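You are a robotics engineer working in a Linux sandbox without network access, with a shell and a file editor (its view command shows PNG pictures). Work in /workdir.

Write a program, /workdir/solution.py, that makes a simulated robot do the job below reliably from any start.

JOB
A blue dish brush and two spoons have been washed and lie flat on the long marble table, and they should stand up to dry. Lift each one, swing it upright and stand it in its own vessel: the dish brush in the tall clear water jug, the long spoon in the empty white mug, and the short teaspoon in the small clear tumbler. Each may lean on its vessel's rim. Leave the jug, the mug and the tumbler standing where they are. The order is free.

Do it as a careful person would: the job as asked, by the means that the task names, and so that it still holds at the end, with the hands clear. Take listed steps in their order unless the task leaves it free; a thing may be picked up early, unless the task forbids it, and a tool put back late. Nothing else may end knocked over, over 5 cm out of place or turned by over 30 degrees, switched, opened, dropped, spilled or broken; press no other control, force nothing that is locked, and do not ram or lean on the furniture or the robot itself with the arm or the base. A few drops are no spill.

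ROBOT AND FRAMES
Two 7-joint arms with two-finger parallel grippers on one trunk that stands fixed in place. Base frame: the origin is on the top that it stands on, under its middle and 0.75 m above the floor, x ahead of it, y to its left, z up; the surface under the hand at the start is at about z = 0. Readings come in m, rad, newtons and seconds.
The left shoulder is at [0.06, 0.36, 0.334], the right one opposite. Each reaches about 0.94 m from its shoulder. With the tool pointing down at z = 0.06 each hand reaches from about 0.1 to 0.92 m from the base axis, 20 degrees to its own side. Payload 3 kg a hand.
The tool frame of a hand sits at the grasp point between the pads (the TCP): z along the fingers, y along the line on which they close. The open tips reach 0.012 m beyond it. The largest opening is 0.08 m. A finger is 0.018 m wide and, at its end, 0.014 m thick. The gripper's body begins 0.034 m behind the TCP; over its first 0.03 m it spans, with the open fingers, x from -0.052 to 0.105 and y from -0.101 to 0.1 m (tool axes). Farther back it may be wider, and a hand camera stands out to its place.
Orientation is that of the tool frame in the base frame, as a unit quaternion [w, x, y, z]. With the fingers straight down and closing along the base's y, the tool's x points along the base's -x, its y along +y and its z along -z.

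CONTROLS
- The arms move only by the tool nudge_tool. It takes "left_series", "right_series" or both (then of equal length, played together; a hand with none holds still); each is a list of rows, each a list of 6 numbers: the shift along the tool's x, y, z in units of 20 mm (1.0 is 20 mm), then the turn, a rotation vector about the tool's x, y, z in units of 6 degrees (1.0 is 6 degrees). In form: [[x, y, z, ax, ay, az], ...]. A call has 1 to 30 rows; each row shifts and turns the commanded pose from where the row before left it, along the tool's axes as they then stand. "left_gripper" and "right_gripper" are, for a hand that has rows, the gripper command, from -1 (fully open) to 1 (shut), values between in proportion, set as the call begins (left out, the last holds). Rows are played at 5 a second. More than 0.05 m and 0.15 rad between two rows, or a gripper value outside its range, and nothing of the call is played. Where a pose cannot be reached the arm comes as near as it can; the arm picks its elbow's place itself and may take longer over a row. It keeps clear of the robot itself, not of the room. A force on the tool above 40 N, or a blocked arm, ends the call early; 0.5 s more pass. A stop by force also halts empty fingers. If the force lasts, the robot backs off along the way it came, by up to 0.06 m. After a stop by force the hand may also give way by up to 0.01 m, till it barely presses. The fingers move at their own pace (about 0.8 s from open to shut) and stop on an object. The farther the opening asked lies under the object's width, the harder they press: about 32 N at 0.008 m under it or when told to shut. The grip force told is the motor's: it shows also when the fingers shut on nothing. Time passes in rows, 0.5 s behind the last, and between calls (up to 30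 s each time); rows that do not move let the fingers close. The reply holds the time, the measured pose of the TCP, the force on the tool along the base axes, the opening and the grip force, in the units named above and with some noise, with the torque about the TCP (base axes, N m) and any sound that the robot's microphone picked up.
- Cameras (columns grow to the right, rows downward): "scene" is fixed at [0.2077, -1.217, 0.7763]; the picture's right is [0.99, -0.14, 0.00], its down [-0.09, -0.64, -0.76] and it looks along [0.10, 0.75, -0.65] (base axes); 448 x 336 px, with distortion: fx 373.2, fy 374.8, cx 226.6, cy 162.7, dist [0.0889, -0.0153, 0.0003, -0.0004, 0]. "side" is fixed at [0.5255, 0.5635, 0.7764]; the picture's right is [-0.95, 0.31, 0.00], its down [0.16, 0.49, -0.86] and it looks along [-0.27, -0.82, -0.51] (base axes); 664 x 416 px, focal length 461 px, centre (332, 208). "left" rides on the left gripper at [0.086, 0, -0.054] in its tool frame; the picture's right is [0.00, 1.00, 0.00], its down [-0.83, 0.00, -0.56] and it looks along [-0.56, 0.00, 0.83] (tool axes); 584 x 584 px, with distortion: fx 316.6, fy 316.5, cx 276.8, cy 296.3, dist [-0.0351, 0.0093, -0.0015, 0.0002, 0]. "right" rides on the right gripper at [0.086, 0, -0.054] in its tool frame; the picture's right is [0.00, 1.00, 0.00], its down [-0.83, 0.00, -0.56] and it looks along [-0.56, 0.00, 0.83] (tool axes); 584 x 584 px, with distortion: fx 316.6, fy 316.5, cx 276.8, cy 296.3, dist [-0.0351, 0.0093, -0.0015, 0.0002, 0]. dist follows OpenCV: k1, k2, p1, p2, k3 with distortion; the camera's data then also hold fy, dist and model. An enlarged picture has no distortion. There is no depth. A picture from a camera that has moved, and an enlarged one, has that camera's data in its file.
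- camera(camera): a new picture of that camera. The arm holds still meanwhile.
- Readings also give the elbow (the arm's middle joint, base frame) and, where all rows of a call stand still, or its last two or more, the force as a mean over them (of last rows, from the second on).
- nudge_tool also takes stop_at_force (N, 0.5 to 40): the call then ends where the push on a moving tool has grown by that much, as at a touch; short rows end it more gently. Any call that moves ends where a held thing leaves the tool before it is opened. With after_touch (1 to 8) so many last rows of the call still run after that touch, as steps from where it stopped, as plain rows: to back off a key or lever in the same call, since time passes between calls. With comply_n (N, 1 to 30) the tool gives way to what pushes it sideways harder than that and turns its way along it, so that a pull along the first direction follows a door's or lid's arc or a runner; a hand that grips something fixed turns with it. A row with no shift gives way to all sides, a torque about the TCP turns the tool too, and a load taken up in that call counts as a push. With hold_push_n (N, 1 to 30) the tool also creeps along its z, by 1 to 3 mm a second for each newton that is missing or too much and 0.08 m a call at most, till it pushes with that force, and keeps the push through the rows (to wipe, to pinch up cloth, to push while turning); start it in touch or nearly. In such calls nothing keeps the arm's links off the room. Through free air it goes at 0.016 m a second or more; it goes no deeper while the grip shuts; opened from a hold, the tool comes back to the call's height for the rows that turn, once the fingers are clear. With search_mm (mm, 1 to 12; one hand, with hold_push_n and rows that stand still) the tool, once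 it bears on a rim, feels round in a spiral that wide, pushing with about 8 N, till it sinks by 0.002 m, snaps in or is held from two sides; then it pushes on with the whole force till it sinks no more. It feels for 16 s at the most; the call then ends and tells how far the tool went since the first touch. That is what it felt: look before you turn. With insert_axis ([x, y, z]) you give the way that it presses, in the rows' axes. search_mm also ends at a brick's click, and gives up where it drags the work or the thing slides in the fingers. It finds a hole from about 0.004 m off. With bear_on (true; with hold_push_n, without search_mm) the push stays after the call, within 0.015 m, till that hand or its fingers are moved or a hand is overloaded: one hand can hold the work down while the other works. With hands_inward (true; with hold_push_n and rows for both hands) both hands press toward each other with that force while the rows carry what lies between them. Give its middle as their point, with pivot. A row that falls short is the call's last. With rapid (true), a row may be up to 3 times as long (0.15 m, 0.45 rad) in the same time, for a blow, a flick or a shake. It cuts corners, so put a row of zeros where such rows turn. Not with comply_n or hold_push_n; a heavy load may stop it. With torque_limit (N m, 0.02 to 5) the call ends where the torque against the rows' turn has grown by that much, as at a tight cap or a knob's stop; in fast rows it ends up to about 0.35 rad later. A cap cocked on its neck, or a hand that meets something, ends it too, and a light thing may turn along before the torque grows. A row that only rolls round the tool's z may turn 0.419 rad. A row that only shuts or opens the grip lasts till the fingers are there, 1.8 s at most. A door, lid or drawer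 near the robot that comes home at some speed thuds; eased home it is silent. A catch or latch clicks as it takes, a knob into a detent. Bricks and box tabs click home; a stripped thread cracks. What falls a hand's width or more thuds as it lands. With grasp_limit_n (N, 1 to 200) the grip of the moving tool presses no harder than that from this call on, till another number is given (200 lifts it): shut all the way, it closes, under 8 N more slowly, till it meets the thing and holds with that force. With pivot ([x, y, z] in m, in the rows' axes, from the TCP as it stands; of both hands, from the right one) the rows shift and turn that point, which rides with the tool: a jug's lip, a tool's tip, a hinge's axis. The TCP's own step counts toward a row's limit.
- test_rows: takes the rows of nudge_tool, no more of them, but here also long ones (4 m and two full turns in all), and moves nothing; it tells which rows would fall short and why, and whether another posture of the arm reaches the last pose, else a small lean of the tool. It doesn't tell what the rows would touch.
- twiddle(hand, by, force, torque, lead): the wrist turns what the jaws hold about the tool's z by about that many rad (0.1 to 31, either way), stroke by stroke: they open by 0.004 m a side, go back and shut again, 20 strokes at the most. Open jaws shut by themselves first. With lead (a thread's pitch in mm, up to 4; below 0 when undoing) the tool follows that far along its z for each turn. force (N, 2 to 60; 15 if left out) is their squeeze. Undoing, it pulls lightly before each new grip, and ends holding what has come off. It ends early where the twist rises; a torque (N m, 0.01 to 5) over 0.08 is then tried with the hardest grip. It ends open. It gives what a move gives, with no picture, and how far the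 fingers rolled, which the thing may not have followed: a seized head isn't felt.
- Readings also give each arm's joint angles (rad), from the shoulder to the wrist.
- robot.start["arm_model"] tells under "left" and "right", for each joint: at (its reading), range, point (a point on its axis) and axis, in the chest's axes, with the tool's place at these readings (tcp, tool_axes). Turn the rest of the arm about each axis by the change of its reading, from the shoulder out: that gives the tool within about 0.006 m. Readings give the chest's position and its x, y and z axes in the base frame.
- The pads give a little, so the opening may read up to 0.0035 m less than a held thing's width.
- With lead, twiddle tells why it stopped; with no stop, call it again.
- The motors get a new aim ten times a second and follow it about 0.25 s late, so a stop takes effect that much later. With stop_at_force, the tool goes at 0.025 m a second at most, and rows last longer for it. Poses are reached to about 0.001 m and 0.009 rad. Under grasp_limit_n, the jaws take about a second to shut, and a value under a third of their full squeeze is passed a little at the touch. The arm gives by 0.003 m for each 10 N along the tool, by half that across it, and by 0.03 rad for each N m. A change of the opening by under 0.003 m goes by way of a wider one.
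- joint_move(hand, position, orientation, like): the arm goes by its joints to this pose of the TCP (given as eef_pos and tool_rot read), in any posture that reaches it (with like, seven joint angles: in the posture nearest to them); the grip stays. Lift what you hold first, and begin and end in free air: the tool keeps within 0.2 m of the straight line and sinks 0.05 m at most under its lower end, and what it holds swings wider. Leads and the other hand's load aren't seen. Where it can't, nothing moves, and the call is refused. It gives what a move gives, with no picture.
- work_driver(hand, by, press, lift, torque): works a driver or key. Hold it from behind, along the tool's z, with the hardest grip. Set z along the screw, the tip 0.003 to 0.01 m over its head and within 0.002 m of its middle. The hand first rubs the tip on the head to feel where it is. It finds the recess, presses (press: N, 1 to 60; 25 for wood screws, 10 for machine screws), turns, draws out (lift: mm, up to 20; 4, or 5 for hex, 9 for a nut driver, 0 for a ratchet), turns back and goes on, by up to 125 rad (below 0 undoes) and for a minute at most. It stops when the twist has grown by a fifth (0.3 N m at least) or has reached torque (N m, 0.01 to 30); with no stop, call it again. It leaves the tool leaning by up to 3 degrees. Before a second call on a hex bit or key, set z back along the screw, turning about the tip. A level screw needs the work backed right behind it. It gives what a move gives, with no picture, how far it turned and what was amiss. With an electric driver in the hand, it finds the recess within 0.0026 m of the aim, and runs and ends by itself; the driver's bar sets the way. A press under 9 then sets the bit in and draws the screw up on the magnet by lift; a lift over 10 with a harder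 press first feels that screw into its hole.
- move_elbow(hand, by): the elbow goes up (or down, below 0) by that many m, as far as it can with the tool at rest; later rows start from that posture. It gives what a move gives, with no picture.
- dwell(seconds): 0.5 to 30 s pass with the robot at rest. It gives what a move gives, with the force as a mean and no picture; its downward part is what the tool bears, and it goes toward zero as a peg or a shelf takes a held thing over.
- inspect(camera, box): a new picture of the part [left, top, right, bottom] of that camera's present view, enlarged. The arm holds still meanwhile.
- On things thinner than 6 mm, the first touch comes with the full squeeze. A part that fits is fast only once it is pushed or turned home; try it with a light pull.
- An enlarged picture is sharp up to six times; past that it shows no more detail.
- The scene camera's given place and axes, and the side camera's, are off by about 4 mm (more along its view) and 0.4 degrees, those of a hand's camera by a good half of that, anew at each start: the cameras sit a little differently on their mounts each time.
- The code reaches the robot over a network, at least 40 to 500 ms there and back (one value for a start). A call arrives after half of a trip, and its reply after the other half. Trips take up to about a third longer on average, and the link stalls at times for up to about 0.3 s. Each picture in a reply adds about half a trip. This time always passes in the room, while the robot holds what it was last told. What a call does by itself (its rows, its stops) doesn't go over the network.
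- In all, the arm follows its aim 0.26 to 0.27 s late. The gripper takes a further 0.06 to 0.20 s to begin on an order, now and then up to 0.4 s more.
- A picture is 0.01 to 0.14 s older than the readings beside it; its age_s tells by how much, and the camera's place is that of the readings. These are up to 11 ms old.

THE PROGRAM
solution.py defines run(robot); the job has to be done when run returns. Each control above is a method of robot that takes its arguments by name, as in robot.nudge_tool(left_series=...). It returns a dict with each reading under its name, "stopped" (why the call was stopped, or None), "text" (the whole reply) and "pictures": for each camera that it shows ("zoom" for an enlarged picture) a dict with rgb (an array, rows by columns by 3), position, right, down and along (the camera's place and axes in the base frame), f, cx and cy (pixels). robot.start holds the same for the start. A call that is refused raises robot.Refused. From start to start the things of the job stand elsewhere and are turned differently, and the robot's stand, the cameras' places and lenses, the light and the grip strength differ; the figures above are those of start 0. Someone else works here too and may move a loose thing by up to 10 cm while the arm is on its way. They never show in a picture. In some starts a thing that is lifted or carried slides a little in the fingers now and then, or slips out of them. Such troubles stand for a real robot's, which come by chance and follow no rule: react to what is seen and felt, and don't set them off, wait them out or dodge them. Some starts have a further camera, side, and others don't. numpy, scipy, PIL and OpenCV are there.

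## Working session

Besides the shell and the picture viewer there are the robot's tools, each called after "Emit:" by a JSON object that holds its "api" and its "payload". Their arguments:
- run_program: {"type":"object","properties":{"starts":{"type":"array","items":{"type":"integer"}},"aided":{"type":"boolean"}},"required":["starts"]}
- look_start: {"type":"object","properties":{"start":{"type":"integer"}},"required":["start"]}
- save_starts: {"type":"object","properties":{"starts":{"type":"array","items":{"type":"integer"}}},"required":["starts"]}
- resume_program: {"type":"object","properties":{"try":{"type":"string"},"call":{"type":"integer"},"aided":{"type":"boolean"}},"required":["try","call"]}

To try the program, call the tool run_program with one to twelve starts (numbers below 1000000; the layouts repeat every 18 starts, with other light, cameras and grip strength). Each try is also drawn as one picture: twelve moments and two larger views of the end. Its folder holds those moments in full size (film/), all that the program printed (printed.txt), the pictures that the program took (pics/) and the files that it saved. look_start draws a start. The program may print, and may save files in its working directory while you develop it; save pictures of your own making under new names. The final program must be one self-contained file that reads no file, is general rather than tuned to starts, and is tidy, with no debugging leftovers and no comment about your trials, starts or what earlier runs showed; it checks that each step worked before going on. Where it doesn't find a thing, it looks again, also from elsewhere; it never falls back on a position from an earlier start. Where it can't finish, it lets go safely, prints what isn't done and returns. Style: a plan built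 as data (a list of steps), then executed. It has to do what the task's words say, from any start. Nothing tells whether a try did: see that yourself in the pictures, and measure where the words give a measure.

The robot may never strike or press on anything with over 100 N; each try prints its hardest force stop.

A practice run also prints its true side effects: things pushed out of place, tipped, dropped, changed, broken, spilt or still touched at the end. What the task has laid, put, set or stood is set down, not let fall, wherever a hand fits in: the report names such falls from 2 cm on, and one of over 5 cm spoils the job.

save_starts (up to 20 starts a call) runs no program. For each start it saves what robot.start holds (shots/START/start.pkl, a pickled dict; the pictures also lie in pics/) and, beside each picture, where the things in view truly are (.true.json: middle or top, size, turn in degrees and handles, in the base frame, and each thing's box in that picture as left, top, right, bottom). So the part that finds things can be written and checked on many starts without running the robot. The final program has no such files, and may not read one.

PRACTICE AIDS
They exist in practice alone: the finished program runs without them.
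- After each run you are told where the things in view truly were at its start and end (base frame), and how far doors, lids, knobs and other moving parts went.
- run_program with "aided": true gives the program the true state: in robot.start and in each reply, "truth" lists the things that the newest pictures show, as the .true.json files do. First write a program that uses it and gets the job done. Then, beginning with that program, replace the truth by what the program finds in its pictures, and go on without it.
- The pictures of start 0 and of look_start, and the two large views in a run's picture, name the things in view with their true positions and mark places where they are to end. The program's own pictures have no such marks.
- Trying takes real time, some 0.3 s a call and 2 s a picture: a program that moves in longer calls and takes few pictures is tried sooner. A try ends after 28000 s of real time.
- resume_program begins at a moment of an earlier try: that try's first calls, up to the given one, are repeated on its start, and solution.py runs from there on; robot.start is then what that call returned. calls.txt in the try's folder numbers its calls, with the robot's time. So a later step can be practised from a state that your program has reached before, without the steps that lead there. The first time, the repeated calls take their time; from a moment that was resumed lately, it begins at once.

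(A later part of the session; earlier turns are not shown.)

```bash
cd /workdir; cat src/job.py
```

```text
# ---------------------------------------------------------------- the job
FOLDED = np.array([0, -0.7, 0, 2.25, 0, 1.55, 0])
EMPTY, ON_EDGE = 0.0005, 0.0032  # openings under which the fingers hold nothing, or a spoon by its thin side
BRINK = 0.13  # nothing is lifted nearer to the table's edge than this
Pick = namedtuple('Pick', 'cost arm grasp way')
Goal = namedtuple('Goal', 'cost spot skims')
Shift = namedtuple('Shift', 'cost pick way spot skims')


class Scene:
    """What is known of the things, and the ways that it leaves the arms."""

    def __init__(self, rig):
        self.rig, self.table, self.clutter = rig, None, []
        self.spots, self.stood, self.failed = {}, set(), {arm: [] for arm in OTHER}
        self.arms, self.parks, self.arm, self.held, self.eyes = [], {}, None, None, []

    def solids(self, without):
        """All that is in the way. A vessel that is yet to be found may be anywhere."""
        found = [solid for name, spot in self.spots.items() if name not in without for solid in solids_of(name, spot)]
        anywhere = [block(self.table.place([0.18, 0]), vessel.top + 0.03, 0, Table.HALF - [0.18, 0]) for name, vessel in VESSELS.items() if name not in self.spots]
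        return found + anywhere + self.clutter + [stood_solid(name, self.spots[HOMES[name]].centre) for name in sorted(self.stood)]

    def find(self, name, sights, without, last=None):
        """The best match of a thing on the open table, or close to where it last was."""
        taken = self.clutter + [block(spot.centre, 1, VESSELS[other].outer) if other in VESSELS else solids_of(other, spot)[0]
                                for other, spot in self.spots.items() if other != name and other not in without]

        def free(points):
            return np.min([block_distance(points, solid) for solid in taken] + [self.table.inset(points) + 0.04], 0) > 0.004

        bounds = self.table.place(np.array([-Table.HALF, [Table.HALF[0], Table.OPEN]])) if last is None else last.centre + [[-0.03], [0.03]]
        return find(name, sights, bounds.min(0)[:2], bounds.max(0)[:2], free, self.rig.rng, last)

    def space(self, arm, without=(), width=None, load=None):
        other = self.rig.q(OTHER[arm]) if arm == self.arm else self.parks[OTHER[arm]]
        return Space(arm, self.rig.q(arm), other, self.table, self.solids(without), width or self.rig.width(arm), load, self.failed[arm])

    def choose_parks(self):
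        """Ranks the arms by their nearness to the work, and finds each a posture out of the way."""
        work = self.table.place([0, -0.25])
        self.arms = sorted(OTHER, key=lambda arm: np.linalg.norm(SHOULDER * MIRROR[arm] - work))
        for self.arm in self.arms:
            q = FOLDED + np.outer(np.linspace(-2.6, 2.6, 27), np.eye(7)[0])
            places = ball_places(self.arm, q, BALLS[BALLS[:, 0] >= 2])[..., :2]
            away = np.min([np.linalg.norm(places - point[:2], axis=-1) for point in (work, 0 * UP)], (0, 2)) - 0.02 * np.abs(q[:, 0]) + 1
            self.parks[self.arm] = q[np.argmax(np.where(self.space(self.arm).gap(q, TRAVEL) > 0, away, 0))]

    def picks(self, arm, name, grasps, height, most):
        """Ways for an arm to come down on a utensil with one of these grasps, best first."""
        space = self.space(arm, [name], UTENSILS[name].opening)
        options = descents(space, name, self.spots[name], grasps, height)
        return [Pick(way.cost, arm, options[way.index][2], way) for way in clear_ways(space, options, CLOSE, most=most)]

    def inset(self, name, spot):
        return self.table.inset(spot.centre + np.outer([-0.35, 0.35], length_of(name) * heading(spot.yaw))).min()

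    def lifting_pick(self, able, name):
        picks = (pick for arm, grasps in able.items() for pick in self.picks(arm, name, grasps, lift_height(name), 18))
        return next((pick for pick in picks if pick.cost < 10), None)

    def placing(self, arm, name, seat, reached=None):
        """The best way for an arm to stand a utensil in its vessel, with its stance, or None; on from a pose of it that the hand has reached."""
        vessel, centre, space = VESSELS[HOMES[name]], self.spots[HOMES[name]].centre, self.space(arm, [name], UTENSILS[name].opening)
        options = [(placing_path(seat_hold(name, seat), vessel, stance, centre), cost, stance) for stance, cost in stances(name, vessel, centre, self.table.bounds)]
        if reached is None:
            ways = clear_ways(space, options, CLOSE)
        else:
            aim = self.rig.aim[arm]
            options = [([aim, *path[1:]], cost + 30 * apart(aim, path[reached]), stance) for path, cost, stance in options if apart(aim, path[reached]) < 0.04]
            ways = clear_ways(space, options, CLOSE / 2, space.q)
        return (ways[0], options[ways[0].index][2]) if ways else None

    def able_grips(self, name):
        """The arms and the places on its handle by which a utensil can be stood in its vessel."""
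        return ((arm, back) for arm in self.arms for back in UTENSILS[name].grips
                if self.placing(arm, name, seat_of(name, lifting_grasps(name)[0]._replace(back=back))))

    def able_grasps(self, name):
        grips = list(self.able_grips(name))
        return {arm: [grasp for grasp in lifting_grasps(name) if (arm, grasp.back) in grips] for arm, _ in grips}

    def bars(self, name):
        """Whether this utensil, once it stands, would leave no way to the vessel of another."""
        others = [other for other in HOMES if other != name and other not in self.stood and any(self.able_grips(other))]
        self.stood.add(name)
        barred = not all(any(self.able_grips(other)) for other in others)
        self.stood.remove(name)
        return barred

    def clearance(self, name, moves, turns):
        """For moves of a lying utensil: its gap to all else along the way, and the room for a hand over it at the end."""
        here, share, along = self.spots[name], np.linspace(0, 1, 13)[:, None, None], sections(name, 7)[0][:, :1]
        points = (here.centre + share * moves)[:, :, None] + along * heading(here.yaw + share[..., 0] * turns)[:, :, None]
        clear = np.min([block_distance(points, solid) for solid in self.solids([name, self.held])] + [self.table.inset(points) + 0.01]
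                       + [rod_distance(points, *MAST[3][:2]) - MAST[3][2]], (0, 3))
        hand = points[-1] + 0.09 * UP
        return clear, np.min([foot_distance(hand) - 0.015, *(rod_distance(hand, a, b) - radius for a, b, radius in MAST[2:])], (0, 2))

    def free_spots(self, able, name):
        """Clear spots round a utensil; those where one of these arms could lift it are the cheapest."""
        here = self.spots[name]
        moves = np.vstack([0 * UP] + [ring(far, 12 if far < 0.15 else 20) for far in (0.04, 0.08, 0.12, 0.17, 0.23, 0.31)])
        moves, turns = np.repeat(moves, 15, 0), np.tile(np.radians(np.arange(-175, 176, 25)), len(moves))
        clear, room = self.clearance(name, moves, turns)
        usable = np.flatnonzero((clear[-1] > 0.03) & (room > -0.01))
        costs = 8 * np.linalg.norm(moves, axis=1) + 0.7 * np.abs(turns) + 40 * np.clip(0.06 - np.minimum(clear[-1], room + 0.02), 0, 0.1)
        skims = clear.min(0) >= np.minimum(clear[0] - 0.002, 0.028)
        goals = [Goal(costs[i] + 3 * (not skims[i]), here._replace(centre=here.centre + moves[i], yaw=here.yaw + turns[i]), skims[i]) for i in usable]
        costs = np.array([goal.cost for goal in goals])
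        totals = np.full(len(goals), np.inf)
        for arm, grasps in able.items():
            paths = [plumb_path(name, grasps[0], goal.spot, lift_height(name)) for goal in goals]
            for way in clear_ways(self.space(arm, [name], UTENSILS[name].opening), list(zip(paths, costs + 2 * self.arms.index(arm))), 0.012, most=80):
                totals[way.index] = min(totals[way.index], way.cost)
        brink = np.array([np.interp(self.inset(name, goal.spot), [0, BRINK, BRINK + 0.01, BRINK + 0.06], [16, 6, 1, 0]) for goal in goals])
        places = np.c_[8 * moves, 0.7 * heading(turns)][usable]
        onward = (2 * cross_distance(places, places) + totals - costs + brink).min(1, initial=20)
        totals = np.where(np.isfinite(totals), totals, 25 + 0.5 * costs + onward) + brink
        return [goals[i]._replace(cost=totals[i]) for i in np.argsort(totals)[:150]]

    def layings(self, arm, name, grasp, goals, height):
        """Ways for an arm that holds a utensil in this grasp to lay it at one of these goals."""
        options = [(plumb_path(name, grasp, goal.spot, height), goal.cost) for goal in goals]
        return clear_ways(self.space(arm, [name], UTENSILS[name].opening), options, CLOSE, most=1)

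    def shifting(self, able, name):
        """A pick anywhere on a utensil, and a way to take it to a better spot: skimming the table if it can be."""
        picks = [pick._replace(cost=pick.cost + 2 * rank) for rank, arm in enumerate(self.arms)
                 for pick in self.picks(arm, name, shifting_grasps(name), HOVER, 120)]
        kinds = {}
        for pick in sorted(picks, key=lambda pick: pick.cost):
            kinds.setdefault((pick.arm, *np.round(pick.way.first / 1.2), round(pick.grasp.tilt * 2), round(pick.grasp.back / 0.04)), pick)
        goals = [goal for goal in self.free_spots(able, name) if apart(lying(goal.spot), lying(self.spots[name])) > 0.008]
        near, options = [goal for goal in goals if goal.skims], []
        for pick in list(kinds.values())[:25] if goals else []:
            if any(shift.cost < pick.cost + goals[0].cost + 1 for shift in options):
                break
            skims = [(skim_path(pick.way.poses[-1], grasp_hold(name, settled(pick.grasp)), goal.spot), goal.cost) for goal in near]
            ways = clear_ways(self.space(pick.arm, [name], UTENSILS[name].opening), skims, CLOSE, pick.way.last, 1)
            options += [Shift(pick.cost + way.cost, pick, way, near[way.index].spot, True) for way in ways]
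            if 0.38 < pick.grasp.back / length_of(name) < 0.5 and abs(pick.grasp.skew) < 0.3:
                ways = self.layings(pick.arm, name, pick.grasp, goals, 1.5 * HOVER)
                options += [Shift(pick.cost + way.cost + 6, pick, way, goals[way.index].spot, False) for way in ways]
        return min(options, key=lambda shift: shift.cost, default=None)

    def pulls(self, name):
        """Straight moves that take a utensil toward the open without touching other things, with their costs; best first."""
        moves = np.vstack([0 * UP] + [ring(far, 16) for far in (0.04, 0.08, 0.12, 0.16)])
        clear, room = self.clearance(name, moves, np.zeros(len(moves)))
        costs = 40 * (np.clip(0.08 - clear[-1], 0, 1) + np.clip(0.1 - room, 0, 1)) + 10 * np.linalg.norm(moves, axis=1)
        useful = (clear.min(0) > np.minimum(clear[0] - 0.003, 0.022)) & (room > min(room[0] + 0.01, 0)) & moves.any(1)
        return [(moves[i], costs[i]) for i in np.argsort(costs) if useful[i]]

    def dragging(self, name):
        """A way and an arm that draw a utensil toward the open with one fingertip, or None."""
        options, pulls = [], self.pulls(name)
        for arm in self.arms:
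            space = self.space(arm, [name], WIDE_OPEN)
            poses = pressings(space, name, self.spots[name], self.rig.rng)
            groups = ([(drag_path(pose, move), cost) for pose in poses for move, cost in pulls[first:first + 5]] for first in range(0, len(pulls), 5))
            options += [(way, arm) for way in next(filter(None, (clear_ways(space, drags, CLOSE) for drags in groups)), [])]
        return min(options, key=lambda option: option[0].cost, default=None)

    def seen_from(self, q, cells, reach):
        """How well the working hand's camera sees each cell of the table in each posture."""
        axes, origins = link_frames(self.arm, q)
        eye = origins[:, 7] + axes[:, 7] @ CAMERA_PLACE
        ray = cells - eye[:, None]
        local, far = ray @ (axes[:, 7] @ CAMERA_AXES), np.linalg.norm(ray, axis=-1)
        across, down = local[..., 0] / np.maximum(local[..., 2], 1e-3), local[..., 1] / np.maximum(local[..., 2], 1e-3)
        inside = (np.abs(across) < 0.78) & (down > -0.8) & (down < 0.2) & ((np.abs(across) > 0.2) | (self.held is None))
        arms = [np.c_[ball_places(OTHER[self.arm], self.rig.q(OTHER[self.arm]), BALLS)[0], BALLS[:, 4]], BASES]
        arms += [np.r_[spot.centre + 0.045 * UP, 0.048] for name, spot in self.spots.items() if name == 'mug']
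        own = BALLS[BALLS[:, 0] <= 4]
        for k, places in enumerate(ball_places(self.arm, q, own)):
            balls = np.vstack(arms + [np.c_[places, own[:, 4]]])
            offset = balls[:, :3] - eye[k]
            along = np.clip(unit(ray[k]) @ offset.T, 0, far[k][:, None])
            inside[k] &= (dot(offset, offset) - 2 * along * (unit(ray[k]) @ offset.T) + along ** 2 > balls[:, 3] ** 2).all(1)
        return inside * well_seen(ray, reach)

    def lookout(self, space, cells, need, reach):
        """The posture from which the hand camera sees most of the cells that need a look."""
        rng, count = self.rig.rng, 500
        target = cells[rng.choice(len(cells), count, p=need / need.sum())]
        eye = target + np.c_[rng.normal(0, 0.09, (count, 2)), rng.uniform(0.42 * reach, min(0.9 * reach, 0.5), count)]
        rot, pos = camera_pose(eye, target + np.c_[rng.normal(0, 0.06, (count, 2)), np.zeros(count)], heading(rng.uniform(0, 2 * np.pi, count)))
        q = postures(self.arm, rot, pos, ROLLS).reshape(count, -1, 7)
        effort = np.where(slack(q) > 0.2, np.linalg.norm(q - space.q, axis=-1), np.inf)
        q, effort = q[np.arange(count), effort.argmin(1)], effort.min(1)
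        effort += sum(5 * np.exp(-np.linalg.norm(eye - earlier, axis=1) / 0.06) for earlier in self.eyes[-5:])
        keep = np.argsort(effort)[:min(250, np.isfinite(effort).sum())]
        keep = keep[space.gap(q[keep], TRAVEL) > 0]
        if not len(keep):
            raise Setback('there is no place to look from')
        best = keep[np.argmax((self.seen_from(q[keep], cells, reach) @ need + 0.01) / (1 + 0.12 * effort[keep]))]
        self.eyes.append(eye[best])
        return q[best]


class Job:
    """The steps of the job. Each checks what it did, and raises a Setback if that is not as planned."""

    def __init__(self, robot):
        self.rig = Rig(robot)
        self.scene = Scene(self.rig)
        self.seat = self.pick = self.stance = None
        self.retreat, self.doubted, self.done = [], {*UTENSILS, *VESSELS}, set()
        self.put_off, self.rolled = Counter(), Counter()

    # ------------------------------------------------------------ moving
    @property
    def arm(self):
        return self.scene.arm

    @property
    def held(self):
        return self.scene.held

    def space(self):
        return self.scene.space(self.arm, [self.held], load=load_of(self.held, self.seat) if self.held else None)

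    def use(self, arm):
        """Makes this the working arm, with the other one folded away."""
< truncated lines 226-330 >
...))]
        note('table', scene.table.centre, [np.r_[scene.table.local(b[:3]), b[4:7]] for b in scene.clutter[:-1]])
        for name in [*VESSELS, *UTENSILS]:
            self.locate(name, sights, 4)

    def locate(self, name, sights, rounds, near=None):
        """Finds a thing in these pictures or in further ones, and makes sure of it from close by; tells whether it did."""
        for turn in range(rounds):
            if turn or not sights:
                sights.append(self.look_further(sights, 0.8 * VESSELS[name].top if name in VESSELS else 0, near))
            guess = self.scene.find(name, sights[-16:], self.doubted)
            note('guess', name, guess.quality, guess.view, error(name, guess.spot))
            if guess.quality > 0.62:
                sights.append(self.look_at(points_of(name, guess.spot), (0.52, 0.38)[turn % 2]))
                found = self.scene.find(name, sights[-1:], self.doubted, guess.spot)
                note('close', name, found.quality, found.view, error(name, found.spot))
                if found.quality > max(0.55, 1.55 - guess.quality) and found.view > 0.3 and same_spot(name, found.spot, guess.spot, 0.012):
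                    self.scene.spots[name] = found.spot
                    self.doubted.discard(name)
                    return True
        return False

    def look_twice(self):
        """Two pictures from side by side, the left one first. The hand steps to where it has more room."""
        (rot, pos), space, first = self.rig.aim[self.arm], self.space(), self.look()
        places = pos + np.outer([0.018, -0.018], rot[:, 1])
        side = np.argmin([space.crowding(follow(self.arm, space.q[None], rot[None], place[None])) for place in places])
        self.move([(rot, places[side])], 0.01, stop_at_force=5)
        return [first, self.look()][::1 - 2 * side]

    def stands(self, name, places):
        """Whether a utensil is seen to stand out of its vessel, from where the hand is or from so many other places."""
        vessel, spot = HOMES[name], self.scene.spots[HOMES[name]]
        for place in range(places + 1):
            if place:
                self.travel(self.scene.lookout(self.space(), np.vstack([points_of(vessel, spot) + high * UP for high in (0, 0.05)]), np.ones(24), 0.45))
            area = standing(name, self.look_twice(), spot, self.scene.table.bounds)
            note('stands', name, round(area * 1e6))
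            if area > 0.00012:
                return True
        return False

    def search(self, name):
        """Looks for a thing anew, first round where it last was. A utensil that got lost over its vessel may stand in it."""
        scene = self.scene
        if name in scene.stood and self.stands(name, 2):
            self.done.add(name)
            del scene.spots[name]
            raise Setback(f'the {name} stands already')
        if not self.locate(name, [], 6, scene.spots[name].centre if name in scene.spots else None):
            raise NoRoom(f'the {name} is not to be found')
        scene.stood.discard(name)

    def recheck(self, name, sight, tolerance):
        """A thing has to be where it was; tells the small move from where it was thought to be."""
        old = new = self.scene.spots[name]
        if name in VESSELS or match(name, [sight], old, self.rig.rng, 1).view > 0.3:
            quality, view, new = self.scene.find(name, [sight], self.doubted, old)
            note('recheck', name, quality, view, error(name, new))
            if quality < 0.38 or view < 0.2 or not same_spot(name, old, new, tolerance):
                self.doubted.add(name)
                raise Setback(f'the {name} is not where it was')
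        self.scene.spots[name] = new if name in UTENSILS else old._replace(centre=new.centre)
        return compose(lying(new), inverse(lying(old)))

    def measure_seat(self, sights):
        seat, quality = seat_seen(self.held, sights, self.rig.width(self.arm), self.seat, self.rig.rng)
        note('seat', self.held, len(sights), quality, np.r_[1000 * seat.back, np.degrees(seat[1:4])].round(), seat_error(self.held, seat, self.rig.pose(self.arm)))
        if quality < 0.35:
            raise Setback(f'the {self.held} is not seen in the hand')
        self.seat = seat

    # ------------------------------------------------------------ handling
    def follow_up(self, way, onward=()):
        self.scene.failed[self.arm].append(way.first)
        self.travel(way.first)
        if not self.rig.reaches(self.arm, [*way.poses, *onward]):
            raise Setback(f'the {self.arm} hand cannot follow its way')

    def approach(self, arm, way, opening, onward=()):
        """Takes the opened hand to the start of a way that it can follow. Till a grip succeeds, the posture counts as a poor one."""
        self.use(arm)
        self.rig.grip(arm, opening)
        self.follow_up(way, onward)

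    def take(self, name, pick, onward=()):
        """Goes down to a lying utensil and grips it."""
        poses = pick.way.poses
        self.approach(pick.arm, pick.way, UTENSILS[name].opening, onward)
        if apart(poses[0], poses[2]) > 0.02:
            self.recheck(name, self.look(), 0.02)
            self.retreat = poses[:1]
            self.move(poses[1:3])
        change = self.recheck(name, self.look(), 0.015)
        poses = [compose(change, pose) for pose in poses]
        self.retreat = poses[-2::-1]
        self.move(poses[2:5], 0.005, stop_at_force=4)
        touch = self.feel_down(poses[-1], 0.003, 0)
        self.doubted.add(name)
        if touch is not None and touch > 0.0025:
            raise Setback(f'the fingers came down on something beside the {name}')
        self.recheck(name, self.look(), 0.012)
        self.rig.grip(self.arm, 0)
        note('width', self.rig.width(self.arm), touch)
        if self.rig.width(self.arm) < EMPTY:
            raise Setback(f'the fingers shut beside the {name}')
        self.scene.failed[self.arm].pop()
        self.doubted.discard(name)
        self.scene.held, self.seat = name, seat_of(name, pick.grasp)
        self.seat = self.seat._replace(roll=self.seat.roll + self.scene.spots[name].lie)

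    def lay(self, way, spot, slope=0.0):
        """Lays the held utensil at a spot; where it slopes, its low end first."""
        name, rest = self.held, way.poses[-1]
        self.travel(way.first)
        reach = length_of(name) - self.seat.back
        arc = [reach * (np.sin(angle) * UP + (1 - np.cos(angle)) * heading(spot.yaw)) for angle in np.linspace(slope, 0, 5)]
        self.rig.slide(self.arm, [shifted(rest, by + 0.002 * UP) for by in [arc[0] + 0.03 * UP, *arc]], 0.005, stop_at_force=8)
        self.scene.spots[name], self.retreat = spot, way.poses[-2::-1]
        self.let_go(UTENSILS[name].opening)

    def drag(self, name, way, arm):
        """Sets a fingertip on a utensil that cannot be gripped where it lies, and draws it out."""
        note('drag', arm, name, way.cost, way.poses[3][1], way.poses[3][0][:, 2], way.poses[-2][1] - way.poses[3][1])
        self.approach(arm, way, WIDE_OPEN)
        change = self.recheck(name, self.look(), 0.015)
        _, near, above, press, _, end, clear = (compose(change, pose) for pose in way.poses)
        self.retreat = [near, clear]
        self.move([near], 0.01)
        self.look()  # dev
        self.move([above], 0.01)
        self.look()  # dev
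        touch = self.feel_down(press, 0.002, 0.015)
        note('touch', touch)
        self.doubted.add(name)
        if touch is None:
            raise Setback(f'the fingertip did not come down on the {name}')
        self.retreat = None
        self.move([shifted(pose, (touch - 0.001) * UP) for pose in (press, end)], 0.005, stop_at_force=15)
        self.retreat = [clear]
        self.back_off()

    def shift(self, name, shift):
        """Grips a utensil and lays it at a better spot."""
        note('shift', shift.pick.arm, name, shift.pick.grasp, 'skim' if shift.skims else 'HIGH', shift.spot, shift.cost)
        path = shift.way.poses
        self.take(name, shift.pick, path[1:-3:2] if shift.skims else [])
        if shift.skims:
            self.retreat = None
            self.move([shifted(self.rig.aim[self.arm], SKIM * UP), *path[1:-3]], 0.012)
            self.rig.slide(self.arm, [shifted(path[-3], 0.0015 * UP)], 0.002, stop_at_force=3)
            self.scene.spots[name], self.retreat = shift.spot, path[-2:]
            self.let_go(UTENSILS[name].opening)
        else:
            self.back_off()
            self.lay(shift.way, shift.spot)
        self.recheck(name, self.look(), 0.03)

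    def make_room(self, name, vessel):
        """Finds a way to grip a utensil near its handle's end, moving it first to where there is one."""
        for turn in range(6):
            for thing in [thing for thing in (*VESSELS, name) if thing in self.doubted]:
                self.search(thing)
            if not turn and self.put_off[name] < 4 and self.scene.bars(name):
                self.put_off[name] += 1
                raise NoRoom(f'the {name} would stand in the way of another')
            able = self.scene.able_grasps(name)
            if not able:
                raise NoRoom(f'neither hand can get over the {vessel}')
            self.pick = self.scene.lifting_pick(able, name)
            if self.pick and self.scene.inset(name, self.scene.spots[name]) > BRINK:
                return
            shift = self.scene.shifting(able, name)
            if self.pick and not (shift and shift.skims and self.scene.inset(name, shift.spot) > self.scene.inset(name, self.scene.spots[name]) + 0.02):
                return
            if shift and shift.cost > 24 and not self.put_off[name]:
                self.put_off[name] += 1
                raise NoRoom(f'the {name} is better left till there is more room')
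            if shift and shift.pick.cost < 12:
                self.shift(name, shift)
            elif drag := self.scene.dragging(name):
                self.drag(name, *drag)
            else:
                break
        raise NoRoom(f'there is no room to lift the {name}')

    def lift(self, name, vessel):
        """Grips a utensil near its handle's end and raises it."""
        note('lift', self.pick.arm, name, self.pick.grasp, self.pick.cost)
        self.take(name, self.pick)
        if self.rig.width(self.arm) < ON_EDGE and self.rolled[name] < 3:
            self.rolled[name] += 1
            raise Setback(f'the {name} rolled onto its edge')
        self.back_off()
        self.look(at_load=True)

    def path(self, vessel):
        return placing_path(seat_hold(self.held, self.seat), VESSELS[vessel], self.stance, self.scene.spots[vessel].centre)

    def line_up(self, reached):
        """Chooses the stance anew for what was last seen; tells whether the hand can go on from the pose that it has reached."""
        found = self.scene.placing(self.arm, self.held, self.seat, reached)
        if found:
            self.stance = found[1]
        return found and self.rig.reaches(self.arm, found[0].poses[1:])

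    def bring(self, name, vessel):
        """Carries the held utensil to its vessel and swings it upright over the rim, making sure of both."""
        for _ in range(4):
            for thing in sorted(self.doubted & VESSELS.keys()):
                self.search(thing)
            found = self.scene.placing(self.arm, name, self.seat)
            if not found:
                raise Setback(f'there is no room for the hand over the {vessel}')
            note('place', found[0].cost)
            self.scene.failed[self.arm].append(found[0].first)
            self.travel(found[0].first)
            sight = self.look(at_load=True)
            self.recheck(vessel, sight, 0.03)
            if self.line_up(0):
                self.move(self.path(vessel)[1:2])
                self.look(at_load=True, earlier=[sight])
                if self.line_up(1):
                    return
        raise Setback(f'the {name} cannot be brought in line with the {vessel}')

    def lower(self, name, vessel):
        """Lets the held utensil down onto the vessel's floor."""
        _, over, inside, floor, *_ = self.path(vessel)
        self.move([over])
        self.retreat = [over]
        if self.feel_down(inside, 0, 0) is not None:
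            raise Setback(f'the {name} met something at the rim of the {vessel}')
        self.recheck(vessel, self.look(), 0.015)
        touch = self.feel_down(floor, 0.01, 0.015)
        note('floor', touch)
        self.check()
        if touch is None:
            raise Setback(f'the {name} did not meet the floor of the {vessel}')
        self.seat = self.seat._replace(back=self.seat.back - touch - 0.001)

    def release(self, name, vessel):
        """Leans the utensil toward the rim and leaves it there."""
        *_, floor, leaning, half, clear = self.path(vessel)
        self.move([floor])
        self.rig.slide(self.arm, [leaning], 0.005, stop_at_force=3)
        self.retreat = [half, clear]
        self.lose(name)
        self.let_go(UTENSILS[name].opening)
        if not self.stands(name, 0):
            raise Setback(f'the {name} is not seen in the {vessel}')
        del self.scene.spots[name]
        self.done.add(name)

    def put_down(self):
        """Lays the held utensil on a free part of the table."""
        name, (back, pitch, *_) = self.held, self.seat
        side = 1 if pitch > -np.pi / 4 else -1
        grasp = Grasp(0, back, min(np.pi / 2 - side * pitch, np.pi / 4), side, 0.0)
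        goals = self.scene.free_spots(self.scene.able_grasps(name), name)
        ways = self.scene.layings(self.arm, name, grasp, goals, 1.5 * HOVER if balanced(name, back) else lift_height(name))
        if not ways:
            raise Setback(f'there is no room to put the {name} down')
        self.lay(ways[0], goals[ways[0].index].spot, np.pi / 2 - grasp.tilt - side * pitch)
        self.doubted.add(name)

    def recover(self, keep):
        """Gets the hand clear after a setback; what it holds is kept if it is this thing, or else put down."""
        if self.held and self.rig.pose(self.arm)[1][2] > HOVER and (self.retreat is not None):
            self.rig.grip(self.arm, 0)
            self.back_off()
            if self.held != keep or balanced(self.held, self.seat.back):
                self.put_down()
        else:
            if self.held:
                self.doubted.add(self.held)
            self.let_go(max(self.rig.width(self.arm), min(self.rig.width(self.arm) + 0.024, UTENSILS['dish brush'].opening)))

    def finish(self):
        """Folds the working arm away."""
        self.travel(self.scene.parks[self.arm])

    def abandon(self):
        """Lets what is still held down to where it touches, and opens the hand."""
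        self.rig.slide(self.arm, [shifted(self.rig.aim[self.arm], -self.rig.aim[self.arm][1] * UP)], 0.005, stop_at_force=4)
        self.retreat = None
        self.let_go(UTENSILS[self.held].opening)
```

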